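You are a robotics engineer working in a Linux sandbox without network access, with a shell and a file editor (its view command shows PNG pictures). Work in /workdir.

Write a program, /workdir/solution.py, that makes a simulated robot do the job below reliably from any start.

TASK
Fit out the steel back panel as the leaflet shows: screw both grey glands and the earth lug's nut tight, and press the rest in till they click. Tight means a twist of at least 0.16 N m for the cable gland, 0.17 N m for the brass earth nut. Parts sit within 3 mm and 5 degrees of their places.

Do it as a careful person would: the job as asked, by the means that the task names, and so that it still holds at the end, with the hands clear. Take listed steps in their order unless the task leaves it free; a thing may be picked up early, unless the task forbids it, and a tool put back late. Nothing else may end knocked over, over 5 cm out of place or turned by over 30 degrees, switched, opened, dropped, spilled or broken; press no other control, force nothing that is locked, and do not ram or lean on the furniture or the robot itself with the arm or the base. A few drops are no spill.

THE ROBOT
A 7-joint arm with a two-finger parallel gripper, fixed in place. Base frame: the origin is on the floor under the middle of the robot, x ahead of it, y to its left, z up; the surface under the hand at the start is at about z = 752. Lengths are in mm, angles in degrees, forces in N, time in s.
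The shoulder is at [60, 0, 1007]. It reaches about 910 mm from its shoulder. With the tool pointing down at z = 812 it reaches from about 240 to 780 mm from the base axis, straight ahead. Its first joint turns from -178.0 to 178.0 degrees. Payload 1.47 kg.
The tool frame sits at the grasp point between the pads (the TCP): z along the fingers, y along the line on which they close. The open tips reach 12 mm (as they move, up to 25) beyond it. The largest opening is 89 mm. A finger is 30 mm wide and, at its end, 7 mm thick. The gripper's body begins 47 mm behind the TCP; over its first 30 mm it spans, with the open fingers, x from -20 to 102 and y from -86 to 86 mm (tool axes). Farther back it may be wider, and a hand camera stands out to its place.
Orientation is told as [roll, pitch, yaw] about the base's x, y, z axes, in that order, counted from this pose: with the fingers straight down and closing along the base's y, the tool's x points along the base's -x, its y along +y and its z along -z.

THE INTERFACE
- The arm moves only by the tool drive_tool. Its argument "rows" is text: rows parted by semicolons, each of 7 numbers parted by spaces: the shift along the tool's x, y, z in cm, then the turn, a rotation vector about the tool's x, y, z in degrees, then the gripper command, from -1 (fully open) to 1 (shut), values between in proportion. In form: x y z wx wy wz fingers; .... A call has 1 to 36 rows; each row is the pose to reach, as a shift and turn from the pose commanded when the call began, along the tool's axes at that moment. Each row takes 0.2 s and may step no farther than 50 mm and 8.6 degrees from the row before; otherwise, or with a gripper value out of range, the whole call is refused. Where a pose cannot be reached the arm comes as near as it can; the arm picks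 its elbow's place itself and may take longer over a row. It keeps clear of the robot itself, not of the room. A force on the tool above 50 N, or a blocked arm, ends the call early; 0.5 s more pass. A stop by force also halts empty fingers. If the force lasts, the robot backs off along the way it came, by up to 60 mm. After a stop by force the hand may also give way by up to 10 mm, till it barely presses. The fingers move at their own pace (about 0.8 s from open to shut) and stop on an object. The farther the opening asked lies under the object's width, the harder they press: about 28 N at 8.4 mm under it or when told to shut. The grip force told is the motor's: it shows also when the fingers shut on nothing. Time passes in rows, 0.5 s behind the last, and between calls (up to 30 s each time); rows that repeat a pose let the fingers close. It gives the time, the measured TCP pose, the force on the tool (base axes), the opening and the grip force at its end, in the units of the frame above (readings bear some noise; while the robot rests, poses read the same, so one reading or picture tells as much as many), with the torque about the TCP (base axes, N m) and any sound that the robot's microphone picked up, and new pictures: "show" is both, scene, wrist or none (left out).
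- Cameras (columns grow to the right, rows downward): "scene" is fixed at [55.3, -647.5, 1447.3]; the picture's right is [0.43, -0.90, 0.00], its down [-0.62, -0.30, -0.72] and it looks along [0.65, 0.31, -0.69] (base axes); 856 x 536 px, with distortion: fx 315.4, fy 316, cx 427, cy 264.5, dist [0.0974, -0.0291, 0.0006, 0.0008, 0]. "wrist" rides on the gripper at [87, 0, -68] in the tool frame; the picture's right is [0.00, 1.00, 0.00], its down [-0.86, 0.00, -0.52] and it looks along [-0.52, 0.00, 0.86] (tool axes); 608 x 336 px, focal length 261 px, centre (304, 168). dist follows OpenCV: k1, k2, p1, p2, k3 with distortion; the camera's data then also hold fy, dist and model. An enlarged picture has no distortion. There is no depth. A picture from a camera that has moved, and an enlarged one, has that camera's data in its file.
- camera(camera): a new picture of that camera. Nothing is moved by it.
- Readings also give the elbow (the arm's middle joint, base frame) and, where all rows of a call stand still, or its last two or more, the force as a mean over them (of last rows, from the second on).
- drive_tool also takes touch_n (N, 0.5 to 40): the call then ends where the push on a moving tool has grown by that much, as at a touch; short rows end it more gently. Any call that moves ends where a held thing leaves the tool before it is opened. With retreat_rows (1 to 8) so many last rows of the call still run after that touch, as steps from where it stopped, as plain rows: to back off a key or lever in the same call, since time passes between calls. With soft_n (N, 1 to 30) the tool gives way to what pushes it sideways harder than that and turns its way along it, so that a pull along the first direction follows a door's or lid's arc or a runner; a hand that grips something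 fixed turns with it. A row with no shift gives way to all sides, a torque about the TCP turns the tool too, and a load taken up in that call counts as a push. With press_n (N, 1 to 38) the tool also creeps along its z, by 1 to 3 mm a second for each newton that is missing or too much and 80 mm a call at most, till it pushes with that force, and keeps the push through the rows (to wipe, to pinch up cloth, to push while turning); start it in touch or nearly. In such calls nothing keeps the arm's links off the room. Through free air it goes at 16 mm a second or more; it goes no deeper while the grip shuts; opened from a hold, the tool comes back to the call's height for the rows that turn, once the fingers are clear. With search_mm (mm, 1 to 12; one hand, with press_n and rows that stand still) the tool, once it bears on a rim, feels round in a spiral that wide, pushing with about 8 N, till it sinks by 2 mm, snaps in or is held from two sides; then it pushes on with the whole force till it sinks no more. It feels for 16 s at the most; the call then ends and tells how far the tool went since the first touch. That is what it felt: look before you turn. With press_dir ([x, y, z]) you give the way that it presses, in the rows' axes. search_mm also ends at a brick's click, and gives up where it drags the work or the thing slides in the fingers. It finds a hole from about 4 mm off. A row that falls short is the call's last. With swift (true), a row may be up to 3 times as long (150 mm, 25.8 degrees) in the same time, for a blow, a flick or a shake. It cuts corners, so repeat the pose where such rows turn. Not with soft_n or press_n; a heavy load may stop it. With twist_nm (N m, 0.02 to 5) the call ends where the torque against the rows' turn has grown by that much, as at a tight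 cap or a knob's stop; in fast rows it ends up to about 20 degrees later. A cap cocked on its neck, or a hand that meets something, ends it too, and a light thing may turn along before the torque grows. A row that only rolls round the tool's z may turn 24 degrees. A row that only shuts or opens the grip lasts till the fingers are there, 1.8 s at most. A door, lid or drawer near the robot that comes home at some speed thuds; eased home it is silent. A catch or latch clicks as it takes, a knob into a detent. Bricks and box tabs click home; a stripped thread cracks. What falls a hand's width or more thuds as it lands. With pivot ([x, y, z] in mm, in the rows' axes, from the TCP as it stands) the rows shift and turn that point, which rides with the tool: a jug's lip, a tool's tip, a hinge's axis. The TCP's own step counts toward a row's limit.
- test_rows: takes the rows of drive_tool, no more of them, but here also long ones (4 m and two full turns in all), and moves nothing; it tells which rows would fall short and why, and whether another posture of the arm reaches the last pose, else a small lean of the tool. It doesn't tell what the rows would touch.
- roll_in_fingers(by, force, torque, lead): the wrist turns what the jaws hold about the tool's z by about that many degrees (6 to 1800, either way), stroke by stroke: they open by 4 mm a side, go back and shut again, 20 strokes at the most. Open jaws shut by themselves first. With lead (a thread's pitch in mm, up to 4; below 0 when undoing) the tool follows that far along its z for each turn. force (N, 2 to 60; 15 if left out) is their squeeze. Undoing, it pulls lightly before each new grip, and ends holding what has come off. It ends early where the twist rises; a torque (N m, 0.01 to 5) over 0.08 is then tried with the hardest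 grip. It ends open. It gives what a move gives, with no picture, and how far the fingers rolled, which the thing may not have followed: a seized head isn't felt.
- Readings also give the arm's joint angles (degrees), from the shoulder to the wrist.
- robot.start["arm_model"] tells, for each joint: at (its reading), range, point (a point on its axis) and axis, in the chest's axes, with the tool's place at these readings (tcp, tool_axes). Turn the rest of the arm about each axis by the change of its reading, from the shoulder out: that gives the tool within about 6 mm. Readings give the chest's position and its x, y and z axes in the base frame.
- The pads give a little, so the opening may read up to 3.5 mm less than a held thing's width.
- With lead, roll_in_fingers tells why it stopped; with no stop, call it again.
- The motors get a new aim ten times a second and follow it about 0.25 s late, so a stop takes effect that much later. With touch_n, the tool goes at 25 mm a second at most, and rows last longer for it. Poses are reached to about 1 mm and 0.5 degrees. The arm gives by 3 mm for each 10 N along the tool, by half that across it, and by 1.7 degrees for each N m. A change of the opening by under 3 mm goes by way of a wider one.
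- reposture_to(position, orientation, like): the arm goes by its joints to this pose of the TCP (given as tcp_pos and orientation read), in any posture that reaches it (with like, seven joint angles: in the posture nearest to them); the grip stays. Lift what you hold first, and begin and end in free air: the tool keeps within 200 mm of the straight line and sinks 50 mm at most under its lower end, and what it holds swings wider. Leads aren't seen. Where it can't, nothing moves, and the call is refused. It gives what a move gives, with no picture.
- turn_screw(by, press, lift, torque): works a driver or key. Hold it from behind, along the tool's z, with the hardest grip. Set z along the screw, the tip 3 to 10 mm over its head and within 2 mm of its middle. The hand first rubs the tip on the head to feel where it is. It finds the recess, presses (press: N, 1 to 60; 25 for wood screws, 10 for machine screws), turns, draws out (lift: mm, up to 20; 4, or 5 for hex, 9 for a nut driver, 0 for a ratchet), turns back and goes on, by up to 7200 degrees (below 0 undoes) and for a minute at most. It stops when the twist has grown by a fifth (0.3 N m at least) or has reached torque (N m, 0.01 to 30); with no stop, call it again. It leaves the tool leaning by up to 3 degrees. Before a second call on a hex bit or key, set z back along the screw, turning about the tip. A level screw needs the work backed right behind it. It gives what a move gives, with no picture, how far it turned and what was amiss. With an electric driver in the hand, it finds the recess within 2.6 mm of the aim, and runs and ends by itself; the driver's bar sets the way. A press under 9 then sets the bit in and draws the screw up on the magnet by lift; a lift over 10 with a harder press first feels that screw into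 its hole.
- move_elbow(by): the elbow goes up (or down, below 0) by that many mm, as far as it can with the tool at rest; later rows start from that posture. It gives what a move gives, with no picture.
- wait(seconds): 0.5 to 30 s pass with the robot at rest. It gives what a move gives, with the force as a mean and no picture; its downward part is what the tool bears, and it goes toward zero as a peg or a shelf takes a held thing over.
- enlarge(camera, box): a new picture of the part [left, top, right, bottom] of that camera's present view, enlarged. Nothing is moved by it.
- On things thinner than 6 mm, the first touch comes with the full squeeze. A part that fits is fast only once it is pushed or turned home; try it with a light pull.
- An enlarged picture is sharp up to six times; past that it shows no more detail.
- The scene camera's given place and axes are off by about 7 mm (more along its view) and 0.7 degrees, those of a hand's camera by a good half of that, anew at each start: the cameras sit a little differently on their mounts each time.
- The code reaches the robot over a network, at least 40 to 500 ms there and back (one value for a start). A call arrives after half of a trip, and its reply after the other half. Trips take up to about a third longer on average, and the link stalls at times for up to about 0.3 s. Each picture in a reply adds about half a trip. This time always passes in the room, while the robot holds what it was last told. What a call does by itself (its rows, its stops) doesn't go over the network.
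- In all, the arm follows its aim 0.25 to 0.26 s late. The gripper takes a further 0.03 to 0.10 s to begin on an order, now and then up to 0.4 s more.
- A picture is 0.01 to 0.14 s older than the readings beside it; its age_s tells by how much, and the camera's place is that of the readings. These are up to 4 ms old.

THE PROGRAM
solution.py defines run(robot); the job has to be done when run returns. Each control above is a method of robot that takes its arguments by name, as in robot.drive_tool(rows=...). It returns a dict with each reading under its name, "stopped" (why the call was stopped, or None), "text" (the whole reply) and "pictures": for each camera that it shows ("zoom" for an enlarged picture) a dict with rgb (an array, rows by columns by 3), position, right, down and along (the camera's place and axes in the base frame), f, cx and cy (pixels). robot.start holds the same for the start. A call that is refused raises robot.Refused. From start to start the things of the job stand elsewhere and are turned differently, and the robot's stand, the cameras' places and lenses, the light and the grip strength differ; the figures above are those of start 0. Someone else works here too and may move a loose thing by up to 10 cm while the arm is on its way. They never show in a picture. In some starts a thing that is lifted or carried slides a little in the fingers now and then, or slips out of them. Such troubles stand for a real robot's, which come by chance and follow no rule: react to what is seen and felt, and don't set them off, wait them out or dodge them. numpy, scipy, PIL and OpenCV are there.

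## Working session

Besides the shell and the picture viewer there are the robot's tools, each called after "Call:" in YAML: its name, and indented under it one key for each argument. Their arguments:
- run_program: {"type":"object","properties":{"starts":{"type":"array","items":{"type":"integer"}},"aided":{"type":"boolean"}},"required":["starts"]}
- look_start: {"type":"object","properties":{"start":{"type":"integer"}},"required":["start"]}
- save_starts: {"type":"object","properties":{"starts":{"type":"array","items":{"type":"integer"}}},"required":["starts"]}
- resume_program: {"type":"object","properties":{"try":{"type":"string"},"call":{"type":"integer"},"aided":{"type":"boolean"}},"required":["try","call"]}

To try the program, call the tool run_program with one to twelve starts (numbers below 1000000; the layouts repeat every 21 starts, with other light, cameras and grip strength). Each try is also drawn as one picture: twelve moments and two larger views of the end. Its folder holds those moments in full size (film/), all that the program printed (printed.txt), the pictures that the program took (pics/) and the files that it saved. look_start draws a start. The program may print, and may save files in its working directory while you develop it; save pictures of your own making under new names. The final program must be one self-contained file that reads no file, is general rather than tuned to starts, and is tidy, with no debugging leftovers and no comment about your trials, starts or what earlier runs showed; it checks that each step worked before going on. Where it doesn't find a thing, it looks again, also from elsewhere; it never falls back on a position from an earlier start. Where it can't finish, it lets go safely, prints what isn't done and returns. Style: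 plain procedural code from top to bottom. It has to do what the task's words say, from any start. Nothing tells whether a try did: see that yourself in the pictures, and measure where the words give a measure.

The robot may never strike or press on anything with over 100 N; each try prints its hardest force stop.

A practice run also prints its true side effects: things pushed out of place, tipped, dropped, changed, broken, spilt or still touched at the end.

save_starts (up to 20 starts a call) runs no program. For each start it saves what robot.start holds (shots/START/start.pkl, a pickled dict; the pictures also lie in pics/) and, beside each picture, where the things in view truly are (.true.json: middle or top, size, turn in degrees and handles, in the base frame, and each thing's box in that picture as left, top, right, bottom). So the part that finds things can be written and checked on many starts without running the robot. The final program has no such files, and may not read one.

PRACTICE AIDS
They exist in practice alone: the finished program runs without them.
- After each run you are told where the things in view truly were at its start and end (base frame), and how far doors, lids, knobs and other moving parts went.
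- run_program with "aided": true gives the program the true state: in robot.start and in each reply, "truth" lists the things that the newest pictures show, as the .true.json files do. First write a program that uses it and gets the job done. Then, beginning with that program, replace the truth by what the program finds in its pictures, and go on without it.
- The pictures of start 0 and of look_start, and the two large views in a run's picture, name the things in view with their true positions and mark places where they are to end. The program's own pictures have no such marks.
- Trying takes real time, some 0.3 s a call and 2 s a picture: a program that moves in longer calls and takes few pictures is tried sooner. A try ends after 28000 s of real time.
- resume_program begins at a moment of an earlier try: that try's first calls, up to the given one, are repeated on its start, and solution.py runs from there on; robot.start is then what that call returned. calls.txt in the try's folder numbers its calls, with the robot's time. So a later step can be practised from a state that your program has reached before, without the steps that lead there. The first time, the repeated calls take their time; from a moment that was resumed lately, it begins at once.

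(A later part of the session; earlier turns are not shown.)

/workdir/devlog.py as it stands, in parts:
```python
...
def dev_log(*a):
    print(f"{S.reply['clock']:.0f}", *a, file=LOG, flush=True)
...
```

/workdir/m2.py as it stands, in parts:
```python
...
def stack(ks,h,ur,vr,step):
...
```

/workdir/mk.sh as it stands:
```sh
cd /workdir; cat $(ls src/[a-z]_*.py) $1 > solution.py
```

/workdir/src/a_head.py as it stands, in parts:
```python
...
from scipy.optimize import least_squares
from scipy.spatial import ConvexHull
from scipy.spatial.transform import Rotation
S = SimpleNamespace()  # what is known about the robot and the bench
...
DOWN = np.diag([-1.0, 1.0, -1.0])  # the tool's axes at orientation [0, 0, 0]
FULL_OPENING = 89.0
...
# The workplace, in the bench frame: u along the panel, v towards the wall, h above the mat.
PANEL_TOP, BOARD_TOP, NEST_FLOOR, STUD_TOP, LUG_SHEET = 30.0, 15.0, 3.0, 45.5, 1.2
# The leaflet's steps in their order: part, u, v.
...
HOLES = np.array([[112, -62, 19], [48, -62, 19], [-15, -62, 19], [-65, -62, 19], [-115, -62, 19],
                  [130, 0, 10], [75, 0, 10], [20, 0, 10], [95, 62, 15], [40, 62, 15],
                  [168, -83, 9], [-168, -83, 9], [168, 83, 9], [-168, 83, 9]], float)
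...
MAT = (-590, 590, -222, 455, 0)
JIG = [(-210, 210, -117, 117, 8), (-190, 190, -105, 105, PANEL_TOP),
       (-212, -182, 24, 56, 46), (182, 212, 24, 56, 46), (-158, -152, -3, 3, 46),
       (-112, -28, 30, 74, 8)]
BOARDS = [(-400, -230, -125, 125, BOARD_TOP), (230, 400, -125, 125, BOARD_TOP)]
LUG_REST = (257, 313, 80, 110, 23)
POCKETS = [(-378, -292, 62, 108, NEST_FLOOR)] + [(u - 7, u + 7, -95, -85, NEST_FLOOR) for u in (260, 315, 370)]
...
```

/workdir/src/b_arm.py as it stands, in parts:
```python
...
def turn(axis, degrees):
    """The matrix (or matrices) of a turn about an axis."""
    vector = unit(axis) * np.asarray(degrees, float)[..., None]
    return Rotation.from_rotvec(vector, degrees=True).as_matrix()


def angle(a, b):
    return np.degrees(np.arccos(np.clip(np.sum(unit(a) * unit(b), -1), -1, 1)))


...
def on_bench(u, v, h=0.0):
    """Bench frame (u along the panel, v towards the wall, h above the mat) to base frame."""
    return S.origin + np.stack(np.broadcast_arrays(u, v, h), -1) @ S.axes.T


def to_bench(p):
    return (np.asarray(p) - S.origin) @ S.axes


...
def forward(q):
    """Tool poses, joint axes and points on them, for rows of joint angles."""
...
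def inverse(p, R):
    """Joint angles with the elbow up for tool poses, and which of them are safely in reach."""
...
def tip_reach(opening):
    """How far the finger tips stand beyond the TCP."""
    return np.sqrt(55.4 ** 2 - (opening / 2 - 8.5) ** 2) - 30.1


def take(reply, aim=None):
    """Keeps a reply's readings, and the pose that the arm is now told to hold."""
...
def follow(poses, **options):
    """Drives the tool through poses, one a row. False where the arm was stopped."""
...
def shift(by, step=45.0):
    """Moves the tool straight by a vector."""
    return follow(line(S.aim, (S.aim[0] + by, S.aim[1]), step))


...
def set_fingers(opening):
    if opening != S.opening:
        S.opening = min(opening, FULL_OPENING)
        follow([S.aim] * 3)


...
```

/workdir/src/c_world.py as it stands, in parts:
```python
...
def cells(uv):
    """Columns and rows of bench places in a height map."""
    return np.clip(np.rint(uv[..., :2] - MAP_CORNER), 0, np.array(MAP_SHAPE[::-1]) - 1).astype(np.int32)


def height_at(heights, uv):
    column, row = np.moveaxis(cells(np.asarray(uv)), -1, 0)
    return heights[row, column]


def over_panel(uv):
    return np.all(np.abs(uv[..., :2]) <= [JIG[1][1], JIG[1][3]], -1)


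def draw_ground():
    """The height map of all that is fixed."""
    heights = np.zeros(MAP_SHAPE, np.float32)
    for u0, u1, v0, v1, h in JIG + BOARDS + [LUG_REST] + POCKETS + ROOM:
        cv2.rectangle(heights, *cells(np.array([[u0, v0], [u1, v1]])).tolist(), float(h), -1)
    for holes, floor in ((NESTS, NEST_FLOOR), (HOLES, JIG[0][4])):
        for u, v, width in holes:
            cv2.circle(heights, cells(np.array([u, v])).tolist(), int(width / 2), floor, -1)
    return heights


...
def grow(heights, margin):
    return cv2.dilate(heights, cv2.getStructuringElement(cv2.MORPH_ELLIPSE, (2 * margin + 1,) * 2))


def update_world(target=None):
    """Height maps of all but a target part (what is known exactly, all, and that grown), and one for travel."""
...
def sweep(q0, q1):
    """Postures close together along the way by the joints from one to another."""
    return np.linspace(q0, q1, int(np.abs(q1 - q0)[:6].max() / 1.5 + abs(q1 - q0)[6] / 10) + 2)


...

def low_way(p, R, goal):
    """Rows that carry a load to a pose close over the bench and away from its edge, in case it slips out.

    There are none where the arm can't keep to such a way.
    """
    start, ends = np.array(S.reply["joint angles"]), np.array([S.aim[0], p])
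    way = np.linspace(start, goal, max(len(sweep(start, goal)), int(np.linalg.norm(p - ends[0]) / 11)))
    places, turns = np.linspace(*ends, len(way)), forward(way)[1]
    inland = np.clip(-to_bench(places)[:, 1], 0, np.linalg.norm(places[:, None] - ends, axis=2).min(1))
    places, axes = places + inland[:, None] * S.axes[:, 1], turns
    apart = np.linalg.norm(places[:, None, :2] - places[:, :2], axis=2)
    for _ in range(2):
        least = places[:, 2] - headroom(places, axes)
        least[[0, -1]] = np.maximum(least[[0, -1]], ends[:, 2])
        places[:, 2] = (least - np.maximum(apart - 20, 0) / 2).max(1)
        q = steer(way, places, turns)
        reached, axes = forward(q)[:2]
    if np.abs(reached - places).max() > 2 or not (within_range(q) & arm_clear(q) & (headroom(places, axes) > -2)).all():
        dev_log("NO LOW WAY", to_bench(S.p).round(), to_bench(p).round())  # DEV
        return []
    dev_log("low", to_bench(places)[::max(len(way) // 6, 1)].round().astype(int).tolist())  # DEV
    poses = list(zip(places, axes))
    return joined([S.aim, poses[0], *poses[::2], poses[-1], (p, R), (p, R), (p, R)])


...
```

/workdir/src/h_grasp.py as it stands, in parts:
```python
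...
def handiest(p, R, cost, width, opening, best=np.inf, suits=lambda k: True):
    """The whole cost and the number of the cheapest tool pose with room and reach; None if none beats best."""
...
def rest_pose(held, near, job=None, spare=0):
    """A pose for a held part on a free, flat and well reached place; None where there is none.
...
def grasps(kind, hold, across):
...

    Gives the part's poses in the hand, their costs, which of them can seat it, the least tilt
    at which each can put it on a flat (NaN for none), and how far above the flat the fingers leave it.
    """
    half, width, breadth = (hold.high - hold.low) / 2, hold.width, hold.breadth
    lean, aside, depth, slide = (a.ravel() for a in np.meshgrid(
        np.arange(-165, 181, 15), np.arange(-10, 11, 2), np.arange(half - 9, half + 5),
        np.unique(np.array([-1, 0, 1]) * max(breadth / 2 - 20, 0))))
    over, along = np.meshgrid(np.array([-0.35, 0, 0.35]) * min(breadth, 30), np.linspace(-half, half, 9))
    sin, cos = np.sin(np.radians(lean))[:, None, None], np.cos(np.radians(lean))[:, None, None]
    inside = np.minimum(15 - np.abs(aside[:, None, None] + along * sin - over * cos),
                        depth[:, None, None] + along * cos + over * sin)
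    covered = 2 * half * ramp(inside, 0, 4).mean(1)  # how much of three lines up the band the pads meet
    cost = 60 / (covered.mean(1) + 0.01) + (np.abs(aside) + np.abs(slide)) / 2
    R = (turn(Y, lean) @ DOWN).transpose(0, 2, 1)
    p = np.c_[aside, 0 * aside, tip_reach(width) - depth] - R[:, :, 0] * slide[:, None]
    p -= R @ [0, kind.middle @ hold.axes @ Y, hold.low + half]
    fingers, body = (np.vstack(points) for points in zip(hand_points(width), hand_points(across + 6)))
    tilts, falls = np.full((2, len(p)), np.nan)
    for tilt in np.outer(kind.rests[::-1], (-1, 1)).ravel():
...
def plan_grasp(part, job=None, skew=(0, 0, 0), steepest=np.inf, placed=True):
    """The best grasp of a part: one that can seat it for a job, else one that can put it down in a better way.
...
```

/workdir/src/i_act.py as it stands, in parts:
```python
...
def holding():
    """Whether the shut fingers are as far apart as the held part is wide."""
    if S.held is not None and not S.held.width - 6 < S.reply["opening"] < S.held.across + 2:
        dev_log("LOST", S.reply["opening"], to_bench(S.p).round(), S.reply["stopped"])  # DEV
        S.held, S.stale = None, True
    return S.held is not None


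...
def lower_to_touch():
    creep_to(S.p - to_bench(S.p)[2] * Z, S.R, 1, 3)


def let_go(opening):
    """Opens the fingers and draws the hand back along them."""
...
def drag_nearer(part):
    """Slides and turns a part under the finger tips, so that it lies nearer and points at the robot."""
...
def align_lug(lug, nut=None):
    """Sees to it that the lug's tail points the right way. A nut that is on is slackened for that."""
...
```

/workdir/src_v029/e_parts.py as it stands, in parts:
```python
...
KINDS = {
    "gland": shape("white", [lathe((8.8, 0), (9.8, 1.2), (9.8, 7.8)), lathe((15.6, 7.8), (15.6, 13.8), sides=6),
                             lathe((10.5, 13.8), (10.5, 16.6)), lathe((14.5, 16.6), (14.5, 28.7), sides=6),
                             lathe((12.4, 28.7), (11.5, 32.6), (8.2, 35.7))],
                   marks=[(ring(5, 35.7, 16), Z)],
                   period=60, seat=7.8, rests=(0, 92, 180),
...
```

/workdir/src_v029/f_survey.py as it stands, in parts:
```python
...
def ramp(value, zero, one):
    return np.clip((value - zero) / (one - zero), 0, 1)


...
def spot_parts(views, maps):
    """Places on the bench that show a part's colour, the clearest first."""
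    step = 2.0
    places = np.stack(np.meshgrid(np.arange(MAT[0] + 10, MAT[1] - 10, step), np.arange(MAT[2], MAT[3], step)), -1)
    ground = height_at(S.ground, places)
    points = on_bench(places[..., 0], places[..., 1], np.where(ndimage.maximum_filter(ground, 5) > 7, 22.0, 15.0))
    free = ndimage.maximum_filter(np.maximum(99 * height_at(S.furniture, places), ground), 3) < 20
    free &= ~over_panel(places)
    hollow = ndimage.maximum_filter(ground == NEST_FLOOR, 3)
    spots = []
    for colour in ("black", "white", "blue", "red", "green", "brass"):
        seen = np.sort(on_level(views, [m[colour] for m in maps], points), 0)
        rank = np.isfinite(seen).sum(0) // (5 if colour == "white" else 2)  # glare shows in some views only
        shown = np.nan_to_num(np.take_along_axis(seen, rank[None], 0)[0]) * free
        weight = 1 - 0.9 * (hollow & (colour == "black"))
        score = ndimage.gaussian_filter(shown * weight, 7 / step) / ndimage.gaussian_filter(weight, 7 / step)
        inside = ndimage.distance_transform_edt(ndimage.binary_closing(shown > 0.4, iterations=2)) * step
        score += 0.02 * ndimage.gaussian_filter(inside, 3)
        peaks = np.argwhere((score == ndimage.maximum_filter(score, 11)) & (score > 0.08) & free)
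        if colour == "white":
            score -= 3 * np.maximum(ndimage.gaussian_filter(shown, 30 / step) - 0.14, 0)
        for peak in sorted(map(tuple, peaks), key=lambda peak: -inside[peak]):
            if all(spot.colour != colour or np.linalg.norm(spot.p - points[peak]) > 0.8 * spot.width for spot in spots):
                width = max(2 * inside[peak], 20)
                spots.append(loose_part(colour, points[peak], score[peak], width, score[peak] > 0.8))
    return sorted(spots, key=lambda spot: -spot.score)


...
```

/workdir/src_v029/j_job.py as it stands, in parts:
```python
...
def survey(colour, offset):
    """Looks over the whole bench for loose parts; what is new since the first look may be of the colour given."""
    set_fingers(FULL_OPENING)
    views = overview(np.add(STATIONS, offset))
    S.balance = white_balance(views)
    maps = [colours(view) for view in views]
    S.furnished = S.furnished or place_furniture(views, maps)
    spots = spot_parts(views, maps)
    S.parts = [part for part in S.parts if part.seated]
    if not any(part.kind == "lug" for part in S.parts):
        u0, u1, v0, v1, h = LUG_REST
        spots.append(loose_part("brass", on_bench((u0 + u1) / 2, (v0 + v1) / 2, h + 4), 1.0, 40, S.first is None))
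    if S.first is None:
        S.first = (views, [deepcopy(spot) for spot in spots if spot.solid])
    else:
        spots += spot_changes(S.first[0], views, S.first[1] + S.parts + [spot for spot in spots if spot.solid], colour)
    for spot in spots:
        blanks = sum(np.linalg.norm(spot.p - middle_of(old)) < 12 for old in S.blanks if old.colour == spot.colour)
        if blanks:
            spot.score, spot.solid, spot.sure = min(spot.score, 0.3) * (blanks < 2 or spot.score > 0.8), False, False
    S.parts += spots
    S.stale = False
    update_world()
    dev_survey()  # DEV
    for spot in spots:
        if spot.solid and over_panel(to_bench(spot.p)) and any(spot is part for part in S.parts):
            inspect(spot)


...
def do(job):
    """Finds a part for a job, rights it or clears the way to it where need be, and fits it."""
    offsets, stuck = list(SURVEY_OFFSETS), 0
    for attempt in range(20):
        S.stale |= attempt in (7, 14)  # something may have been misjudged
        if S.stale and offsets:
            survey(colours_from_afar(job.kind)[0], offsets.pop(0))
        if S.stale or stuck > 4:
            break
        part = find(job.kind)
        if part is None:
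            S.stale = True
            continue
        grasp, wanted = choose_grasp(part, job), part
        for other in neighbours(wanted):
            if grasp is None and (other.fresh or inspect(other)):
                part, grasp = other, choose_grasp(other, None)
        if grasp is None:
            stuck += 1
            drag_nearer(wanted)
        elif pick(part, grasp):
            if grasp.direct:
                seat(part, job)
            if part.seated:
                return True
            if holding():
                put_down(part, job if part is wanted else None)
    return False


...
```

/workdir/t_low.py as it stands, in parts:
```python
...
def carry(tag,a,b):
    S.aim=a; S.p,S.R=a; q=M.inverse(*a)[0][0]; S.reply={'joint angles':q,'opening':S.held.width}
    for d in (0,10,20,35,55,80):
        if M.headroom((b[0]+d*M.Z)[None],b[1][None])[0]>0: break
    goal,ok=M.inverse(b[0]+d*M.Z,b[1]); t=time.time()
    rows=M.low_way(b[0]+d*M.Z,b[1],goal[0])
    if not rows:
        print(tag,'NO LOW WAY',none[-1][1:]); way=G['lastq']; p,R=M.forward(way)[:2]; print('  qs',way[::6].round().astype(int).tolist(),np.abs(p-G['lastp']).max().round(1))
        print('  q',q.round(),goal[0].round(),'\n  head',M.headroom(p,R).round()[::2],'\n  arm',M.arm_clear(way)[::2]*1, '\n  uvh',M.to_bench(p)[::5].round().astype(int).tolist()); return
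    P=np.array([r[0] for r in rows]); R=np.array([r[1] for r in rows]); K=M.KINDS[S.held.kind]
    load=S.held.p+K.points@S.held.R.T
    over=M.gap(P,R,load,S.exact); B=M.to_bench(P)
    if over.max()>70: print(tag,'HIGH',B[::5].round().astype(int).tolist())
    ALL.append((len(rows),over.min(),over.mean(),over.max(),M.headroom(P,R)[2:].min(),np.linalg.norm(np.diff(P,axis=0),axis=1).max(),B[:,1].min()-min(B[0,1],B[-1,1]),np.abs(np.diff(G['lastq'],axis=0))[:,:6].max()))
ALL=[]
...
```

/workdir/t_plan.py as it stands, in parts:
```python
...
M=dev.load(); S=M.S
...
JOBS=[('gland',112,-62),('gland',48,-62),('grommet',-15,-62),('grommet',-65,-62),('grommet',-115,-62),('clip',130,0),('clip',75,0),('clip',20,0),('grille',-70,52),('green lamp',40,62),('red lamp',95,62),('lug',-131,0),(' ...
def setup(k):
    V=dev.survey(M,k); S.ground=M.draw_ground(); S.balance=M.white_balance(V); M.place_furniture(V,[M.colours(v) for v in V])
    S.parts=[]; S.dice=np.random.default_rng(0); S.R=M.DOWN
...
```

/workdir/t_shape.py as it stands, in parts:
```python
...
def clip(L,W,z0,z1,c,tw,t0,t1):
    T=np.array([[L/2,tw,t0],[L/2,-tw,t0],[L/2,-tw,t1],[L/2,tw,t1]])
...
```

View /workdir/viz/m.png

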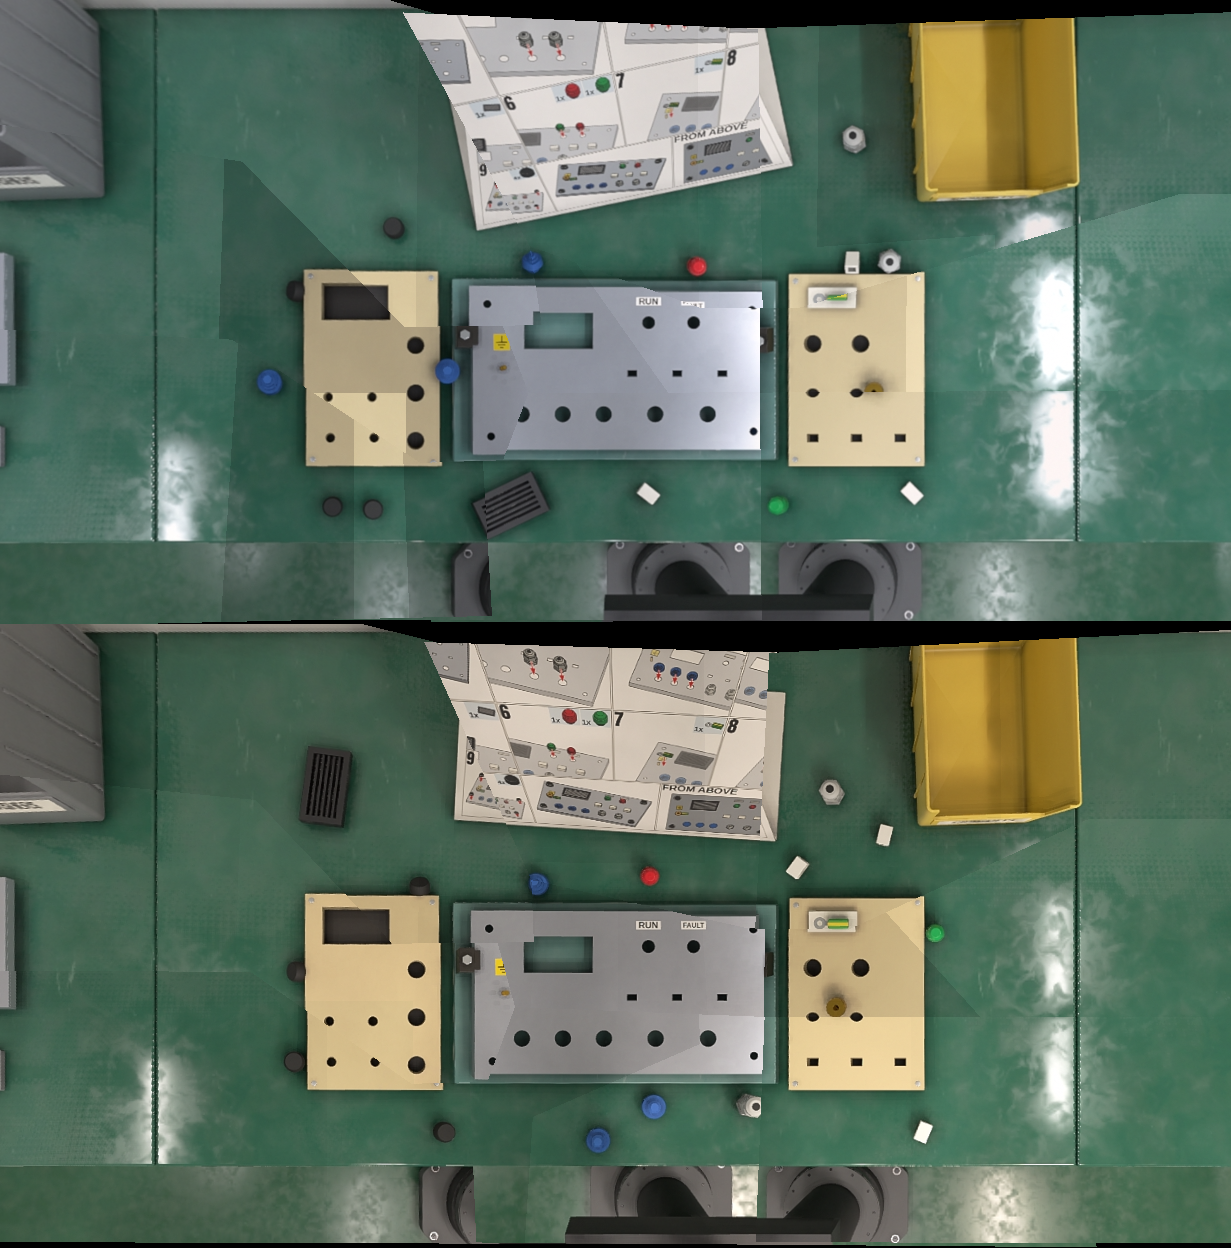

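```bash
cd /workdir && cp -r src src_v031 && python3 - <<'E'
import re
def sub(f,a,b):
    s=open(f).read(); assert s.count(a)==1,(f,a,s.count(a)); open(f,'w').write(s.replace(a,b))
sub('src/a_head.py','from scipy.spatial import ConvexHull','from scipy.sparse.csgraph import dijkstra\nfrom scipy.spatial import ConvexHull')
sub('src/a_head.py','PANEL_TOP, BOARD_TOP, NEST_FLOOR, STUD_TOP, LUG_SHEET = 30.0, 15.0, 3.0, 45.5, 1.2','PANEL_TOP, PLATE_TOP, BOARD_TOP, NEST_FLOOR, STUD_TOP, LUG_SHEET = 30.0, 12.0, 15.0, 3.0, 45.5, 1.2')
sub('src/a_head.py','''JIG = [(-210, 210, -117, 117, 8), (-190, 190, -105, 105, PANEL_TOP),
       (-212, -182, 24, 56, 46), (182, 212, 24, 56, 46), (-158, -152, -3, 3, 46),
       (-112, -28, 30, 74, 8)]
''','''WINDOW = (-112, -28, 30, 74, PLATE_TOP)
JIG = [(-212, 212, -117, 117, PLATE_TOP), (-190, 190, -105, 105, PANEL_TOP), WINDOW,
       (-212, -182, 24, 56, 46), (182, 212, 24, 56, 46), (-158, -152, -3, 3, 46)]
''')
sub('src/c_world.py','(HOLES, JIG[0][4])','(HOLES, PLATE_TOP)')
sub('src/c_world.py','''def over_panel(uv):
    return np.all(np.abs(uv[..., :2]) <= [JIG[1][1], JIG[1][3]], -1)
''','''def over(box, uv, margin=0):
    """Whether bench places lie over a fixed shape, or within a margin of it."""
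    return np.all((uv[..., :2] + margin >= box[0:4:2]) & (uv[..., :2] - margin <= box[1:4:2]), -1)
''')
sub('src/a_head.py','''WINDOW = (-112, -28, 30, 74, PLATE_TOP)
JIG = [(-212, 212, -117, 117, PLATE_TOP), (-190, 190, -105, 105, PANEL_TOP), WINDOW,
''','''PANEL, WINDOW = (-190, 190, -105, 105, PANEL_TOP), (-112, -28, 30, 74, PLATE_TOP)
JIG = [(-212, 212, -117, 117, PLATE_TOP), PANEL, WINDOW,
''')
sub('src/f_survey.py','free &= ~over_panel(places)','free &= ~over(PANEL, places)')
sub('src/j_job.py','over_panel(to_bench(spot.p))','over(PANEL, to_bench(spot.p))')
sub('src/c_world.py','''def low_way(p, R, goal):
    """Rows that carry a load to a pose close over the bench and away from its edge, in case it slips out.

    There are none where the arm can't keep to such a way.
    """
    start, ends = np.array(S.reply["joint angles"]), np.array([S.aim[0], p])
    way = np.linspace(start, goal, max(len(sweep(start, goal)), int(np.linalg.norm(p - ends[0]) / 11)))
    places, turns = np.linspace(*ends, len(way)), forward(way)[1]
    inland = np.clip(-to_bench(places)[:, 1], 0, np.linalg.norm(places[:, None] - ends, axis=2).min(1))
    places, axes = places + inland[:, None] * S.axes[:, 1], turns
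    apart''','''def track(ends):
    """The corners of a short way over the bench that keeps off its edge, the open window and what stands high."""
    stops = np.stack(np.meshgrid(np.arange(-550, 551, 50), np.arange(-130, 251, 40)), -1).reshape(-1, 2)
    stops = np.vstack([to_bench(ends)[:, :2], stops[np.linalg.norm(on_bench(*stops.T) - S.shoulder, axis=1) < 720]])
    places = np.linspace(stops[:, None], stops, 30)
    risk = 6 * ramp(places[..., 1], 0, MAT[2]) + height_at(S.room, places) / 60
    if not any(part.kind == "grille" and part.seated for part in S.parts):
        risk += 8 * over(WINDOW, places, 35)
    costs = (1 + risk.mean(0)) * np.linalg.norm(stops[:, None] - stops, axis=2) + 15
    onward, corners = dijkstra(costs, indices=1, return_predecessors=True)[1], [0]
    while corners[-1] != 1:
        corners.append(onward[corners[-1]])
    return on_bench(*stops[corners].T)


def low_way(p, R, goal):
    """Rows that carry a load to a pose close over the bench; none where the arm can't keep to such a way."""
    start, ends = np.array(S.reply["joint angles"]), np.array([S.aim[0], p])
    corners = track(ends)
    lengths = np.r_[0, np.cumsum(np.linalg.norm(np.diff(corners, axis=0), axis=1))]
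    way = np.linspace(start, goal, max(len(sweep(start, goal)), int(lengths[-1] / 11)))
    places = np.stack([np.interp(np.linspace(0, lengths[-1], len(way)), lengths, values) for values in corners.T], 1)
    axes = turns = forward(way)[1]
    apart''')
s=open('src/h_grasp.py').read()
s=s.replace('over, along = np.meshgrid','side, along = np.meshgrid').replace('along * sin - over * cos','along * sin - side * cos').replace('along * cos + over * sin','along * cos + side * sin')
s+='''

def pinches(part):
    """Ways to shut the fingers on whatever stands out of a part: tool places, tool axes, widths and costs."""
    kind, ways = KINDS[part.kind], []
    points = np.vstack([kind.points, kind.edges.at]) @ part.R.T
    for yaw, lean in product(range(0, 360, 15), (0, 20, -20)):
        R = turn(Z, yaw) @ turn(Y, lean) @ DOWN
        local = points @ R
        for aside, depth in product((-10, -5, 0, 5, 10), np.arange(3, 18, 1.5)):
            x, z = (part.R @ kind.middle) @ R[:, 0] + aside, local[:, 2].min() + depth
            inside = np.minimum(15 - np.abs(local[:, 0] - x), z - local[:, 2])
            between, firm = local[inside > -0.5], local[inside > 2]
            if len(firm) and np.ptp(firm[:, 1]) > 7:
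                low, high = between[:, 1].min(), between[:, 1].max()
                touches = [firm[side * firm[:, 1] > (side * firm[:, 1]).max() - 0.7, ::2].mean(0) for side in (-1, 1)]
                askew = np.linalg.norm(touches[0] - touches[1]) + 8 * (high - low - np.ptp(firm[:, 1]))
                ways.append((part.p + R @ [x, (low + high) / 2, z - tip_reach(high - low)], R,
                             round(high - low), askew + 60 / depth + abs(aside) / 3))
    return (np.array(values) for values in zip(*ways))


def plan_pinch(part):
    """A makeshift grasp that takes a part out of a tight spot as it lies; None where there is none."""
    update_world(part)
    p, R, widths, cost = pinches(part)
    cost += 8 * S.dice.random(len(cost))
    best, winner = 70, None
    for width in np.unique(widths):
        best, k = handiest(p, R, np.where(widths == width, cost, np.inf), width, width + 6, best)
        if k is not None:
            winner = SimpleNamespace(kind=part.kind, p=(part.p - p[k]) @ R[k], R=R[k].T @ part.R, pose=(p[k], R[k]),
                                     direct=False, up=part.R[2], fall=0, width=width, across=width, opening=width + 6)
    dev_log("PINCH", round(best), winner and winner.width)  # DEV
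    return winner
'''
open('src/h_grasp.py','w').write(s)
sub('src/j_job.py','''        if grasp is None:
            stuck += 1
            drag_nearer(wanted)
''','''        if grasp is None:
            stuck += 1
            part, grasp = wanted, plan_pinch(wanted) if stuck % 3 else None
        if grasp is None:
            drag_nearer(wanted)
''')
sub('src/j_job.py','stuck > 4','stuck > 7')
E
grep -n "over\b" src/*.py | grep -v '"""' | grep -v '#' | head -20; grep -n "POCKETS\[0\]" src/*.py
```

```text
src/c_world.py:15:def over(box, uv, margin=0):
src/c_world.py:43:        cover = cv2.fillConvexPoly(np.zeros_like(patch), hull - [left, top], float(points[:, 2].max()))
src/c_world.py:44:        np.maximum(patch, cover, out=patch)
src/c_world.py:155:    over, fine = inverse(p + offsets, np.tile(R, (len(offsets), 1, 1)))
src/c_world.py:157:    return [(0, q)] + [(cost, stop) for cost, stop in zip(costs[fine], over[fine]) if passable(q, stop, here)]
src/c_world.py:167:        risk += 8 * over(WINDOW, places, 35)
src/f_survey.py:94:    free &= ~over(PANEL, places)
src/h_grasp.py:67:    The hand has to be able to bring it to within spare mm over that place.
src/j_job.py:46:        if spot.solid and over(PANEL, to_bench(spot.p)) and any(spot is part for part in S.parts):
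src/i_act.py:33:    (u, v, _), (u0, u1, v0, v1, _) = to_bench(point), POCKETS[0]
```

```bash
cd /workdir && python3 - <<'E'
def sub(f,a,b):
    s=open(f).read(); assert s.count(a)==1,(f,a,s.count(a)); open(f,'w').write(s.replace(a,b))
sub('src/c_world.py','over, fine = inverse(','stops, fine = inverse(')
sub('src/c_world.py','zip(costs[fine], over[fine])','zip(costs[fine], stops[fine])')
sub('src/i_act.py','''    (u, v, _), (u0, u1, v0, v1, _) = to_bench(point), POCKETS[0]
    pocket = part.colour == "black" and not part.kind and u0 < u < u1 and v0 < v < v1  # dark even when empty
    if pocket:
''','''    pocket = part.colour == "black" and not part.kind and over(POCKETS[0], to_bench(point))  # dark even when empty
    if pocket:
        u0, u1, v0, v1, _ = POCKETS[0]
''')
E
cat > t_tight.py <<'E'
# parts resting in tight spots: which planner gets them
import sys
A=sys.argv[1:]; sys.argv=sys.argv[:1]
from t_plan import *
from collections import Counter
rng=np.random.default_rng(int(A[0])); setup(int(A[1])); zone=A[2]; n=int(A[3]); C=Counter(); T0=time.time()
ZONES={'window':((-112,-28,30,74),[0,2,5]),'gap':((195,245,-120,120),[0,2,5,9,11,12,13]),'front':((-190,190,-135,-100),[0,2,5,9,11,12,13]),'panel':((-180,180,-100,100),[9,11,12,13]),'pocket':((-378,-292,62,108),[0,2,5,9,11,12,13])}
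box,js=ZONES[zone]
for rep in range(n):
    j=js[rep%len(js)]; kind,u,v=JOBS[j]; K=M.KINDS[kind]
    job=N(kind=kind,p=M.on_bench(u,v,{'nut':31.2}.get(kind,30-K.seat)))
    S.parts=[N(kind=a,p=M.on_bench(b,c,30-M.KINDS[a].seat),R=S.axes,solid=True,seated=True) for a,b,c in JOBS[:j]]
    M.update_world(); best=None
    tilt=rng.choice(K.rests)
    for _ in range(400):
        uv=np.array([rng.uniform(*box[:2]),rng.uniform(*box[2:])])
        R=M.turn(M.Z,rng.uniform(0,360))@M.turn(M.Y,tilt)
        if kind=='gland': R=R@M.turn(M.Z,30)
        if kind in('clip','lug') and tilt==90 and (kind=='lug' or rng.random()<.6): R=R@M.turn(M.Z,90) if kind=='clip' else M.turn(M.Z,rng.uniform(0,360))@M.turn(M.X,90)
        pts=(K.points-K.middle)@R.T@S.axes; h=M.height_at(S.heights,uv+pts[:,:2]); z=(h-pts[:,2]).max()
        touch=pts[h-pts[:,2]>z-0.6,:2]
        stable=len(touch)>2 and np.abs((touch.min(0)+touch.max(0))/2).max()<4+np.ptp(touch,axis=0).max()/4
        if stable and (zone!='window' or z+pts[:,2].min()<13) and (zone!='panel' or z+pts[:,2].min()<31 and M.height_at(M.grow(S.heights,22),uv)>35): break
    part=N(kind=kind,p=M.on_bench(*uv,z)-R@K.middle,R=R,solid=True,seated=False); S.parts.append(part)
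    M.update_world(part); g=M.plan_grasp(part,job); how='plain'
    if g is None:
        how='skew'
        for sk in M.SKEWS: g=g or M.plan_grasp(part,None,sk)
    if g is None:
        t=time.time(); how='pinch'; info=[]; dev.G['dev_log']=lambda *a: info.append(a); g=M.plan_pinch(part); dev.G['dev_log']=lambda *a:None
        if g is None: how='NONE'
        print(how,kind,uv.round(),'t',tilt,'z',round(z),info[0][1:],g and round(M.angle(g.pose[1][:,2],-M.Z)),g and (M.rest_pose(g,part.p,job,1) is not None),f'{time.time()-t:.1f}s',flush=True)
    C[kind,how]+=1
print(sorted(C.items()),round(time.time()-T0))
E
(timeout 560 python3 t_tight.py 1 12 window 36 > /tmp/a.txt 2>&1 & timeout 560 python3 t_tight.py 1 12 gap 42 > /tmp/b.txt 2>&1; wait); cat /tmp/a.txt /tmp/b.txt
```

```text
pinch gland [-78.  54.] t 92 z 25 (17, np.int64(39)) 0 True 2.8s
pinch clip [-87.  50.] t 90 z 20 (35, np.int64(15)) 20 True 4.5s
pinch gland [-88.  51.] t 180 z 30 (9, np.int64(31)) 0 True 1.7s
pinch grommet [-51.  54.] t 90 z 27 (26, np.int64(23)) 0 True 1.4s
pinch gland [-80.  49.] t 92 z 25 (19, np.int64(36)) 0 True 2.8s
pinch grommet [-54.  53.] t 0 z 24 (11, np.int64(16)) 0 True 1.8s
pinch gland [-41.  57.] t 180 z 30 (7, np.int64(31)) 0 True 1.6s
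pinch clip [-74.  46.] t 90 z 20 (19, np.int64(28)) 0 True 1.5s
pinch grommet [-55.  55.] t 90 z 27 (23, np.int64(23)) 0 True 1.9s
pinch clip [-96.  54.] t 180 z 23 (30, np.int64(14)) 0 True 1.2s
pinch grommet [-94.  48.] t 180 z 24 (14, np.int64(20)) 0 True 1.1s
pinch clip [-49.  45.] t 180 z 23 (25, np.int64(12)) 0 True 0.9s
pinch grommet [-68.  51.] t 90 z 27 (13, np.int64(28)) 20 True 1.3s
pinch clip [-42.  46.] t 90 z 24 (16, np.int64(21)) 0 True 2.6s
pinch clip [-89.  61.] t 180 z 23 (22, np.int64(14)) 0 True 0.9s
[(('clip', 'pinch'), 6), (('clip', 'plain'), 3), (('clip', 'skew'), 3), (('gland', 'pinch'), 4), (('gland', 'plain'), 8), (('grommet', 'pinch'), 5), (('grommet', 'plain'), 7)] 110
pinch clip [206.  80.] t 180 z 23 (42, np.int64(14)) 0 True 1.5s
pinch lug [237.  54.] t 0 z 19 (17, np.int64(25)) 0 True 1.8s
pinch nut [205. -52.] t 90 z 24 (24, np.int64(24)) 0 True 1.6s
pinch lug [215. -64.] t 180 z 16 (20, np.int64(44)) 20 True 4.0s
pinch lug [ 202. -109.] t 90 z 18 (25, np.int64(43)) 0 True 11.0s
[(('buffer', 'plain'), 6), (('clip', 'pinch'), 1), (('clip', 'plain'), 5), (('gland', 'plain'), 6), (('green lamp', 'plain'), 6), (('grommet', 'plain'), 6), (('lug', 'pinch'), 3), (('lug', 'plain'), 3), (('nut', 'pinch'), 1), (('nut', 'plain'), 5)] 79
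```

```bash
cd /workdir && python3 - <<'E'
def sub(f,a,b):
    s=open(f).read(); assert s.count(a)==1,(f,a,s.count(a)); open(f,'w').write(s.replace(a,b))
sub('src/h_grasp.py','''                                     direct=False, up=part.R[2], fall=0, width=width, across=width, opening=width + 6)''','''                                     direct=False, up=part.R[2], fall=0,
                                     width=width, across=width + 3, opening=width + 6)''')
E
cat > x_drop.py <<'E'

DROP = SimpleNamespace(rng=None, due=False, chance=0.6)
_travel = travel
def travel(p, R):
    if S.held is not None and DROP.due:
        (goal,), (reachable,) = inverse(p, R)
        poses = low_way(p, R, goal) if reachable else []
        if len(poses) > 7:
            DROP.due = False
            k = int(DROP.rng.integers(1, len(poses) - 4))
            first = max(k - 20, 0)
            follow(poses[:first])
            p0, R0 = S.aim
            batch = poses[first:k + 4]
            rows = [np.r_[R0.T @ (a - p0) / 10, Rotation.from_matrix(R0.T @ b).as_rotvec(degrees=True),
                          1 if n + first < k else 1 - 2 * (S.held.across + 9) / FULL_OPENING] for n, (a, b) in enumerate(batch)]
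            take(S.robot.drive_tool(rows="; ".join(" ".join(f"{v:.4f}" for v in row) for row in rows)), batch[-1])
            dev_log("DROP", S.held.kind, to_bench(poses[k][0]).round(), "tilt", round(angle((poses[k][1] @ S.held.R)[:, 2], Z)))
            S.opening = S.held.across + 9
            shift(50 * Z, 15)
            set_fingers(0)
            return False
    return _travel(p, R)

def do_all(jobs):
    DROP.rng = np.random.default_rng(int(abs(S.robot.start["tcp_pos"][0] * 1000 + S.origin[1] * 37)))
    lug = next(job for job in jobs if job.kind == "lug")
    for job in jobs:
        DROP.due = DROP.rng.random() < DROP.chance or job is lug
        job.done = do(job)
        if not job.done:
            dev_log("JOB FAILED", job.kind)
            if holding():
                lower_to_touch()
                let_go(S.held.opening)
        if job.kind in ("lug", "nut") and lug.done:
            lug.done = align_lug(lug, None if job is lug else job)
E
cat devlog.py x_drop.py > /tmp/x.py; sh mk.sh /tmp/x.py; sed -i 's/B\[:,1\].min()-min(B\[0,1\],B\[-1,1\])/B[:,1].min()-min(B[0,1],B[-1,1])/' t_low.py; cat >> t_low.py <<'E'
import cv2
im=cv2.cvtColor(np.uint8(np.clip(S.ground*4,0,255)),cv2.COLOR_GRAY2BGR)
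for B,kind in WAYS: cv2.polylines(im,[M.cells(B)],False,(0,0,255) if kind in('gland','grommet','clip') else (0,200,0),1)
cv2.imwrite('viz/m.png',im[700:50:-1,280:1520])
E
sed -i 's/^ALL=\[\]/ALL=[];WAYS=[]/; s/    if over.max()>70/    WAYS.append((B,S.held.kind))\n    if over.max()>70/' t_low.py; timeout 560 python3 t_low.py 11 12 13 16 17
```

```text
104 rows, min/mean/max over, headroom, step, v dip, cpu
[11.  10.7 16.8 23.7 -0.1  0.9 -0.   1.1]
[28.3 12.4 20.7 39.   0.2 20.2 -0.   1.9]
[52.  20.  30.8 59.7  7.6 26.3  0.   6. ]
```

View /workdir/viz/m.png

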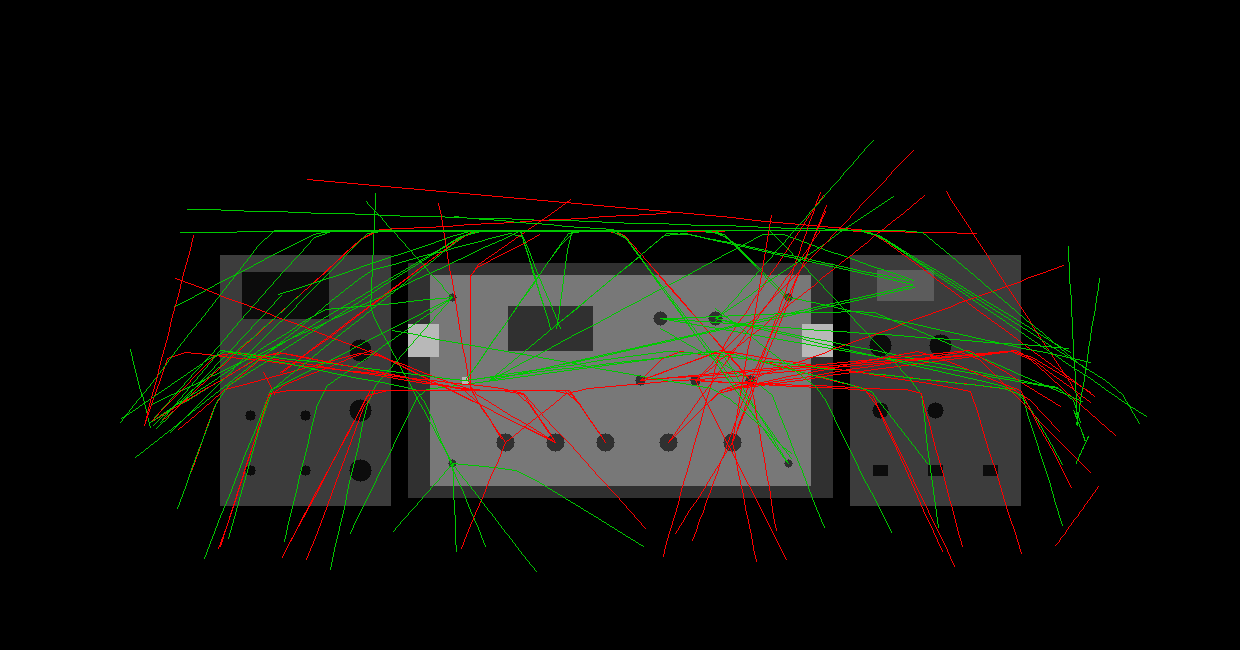

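```bash
cd /workdir && cat devlog.py x_drop.py > /tmp/x.py; sh mk.sh /tmp/x.py
```

```text
(no output)
```

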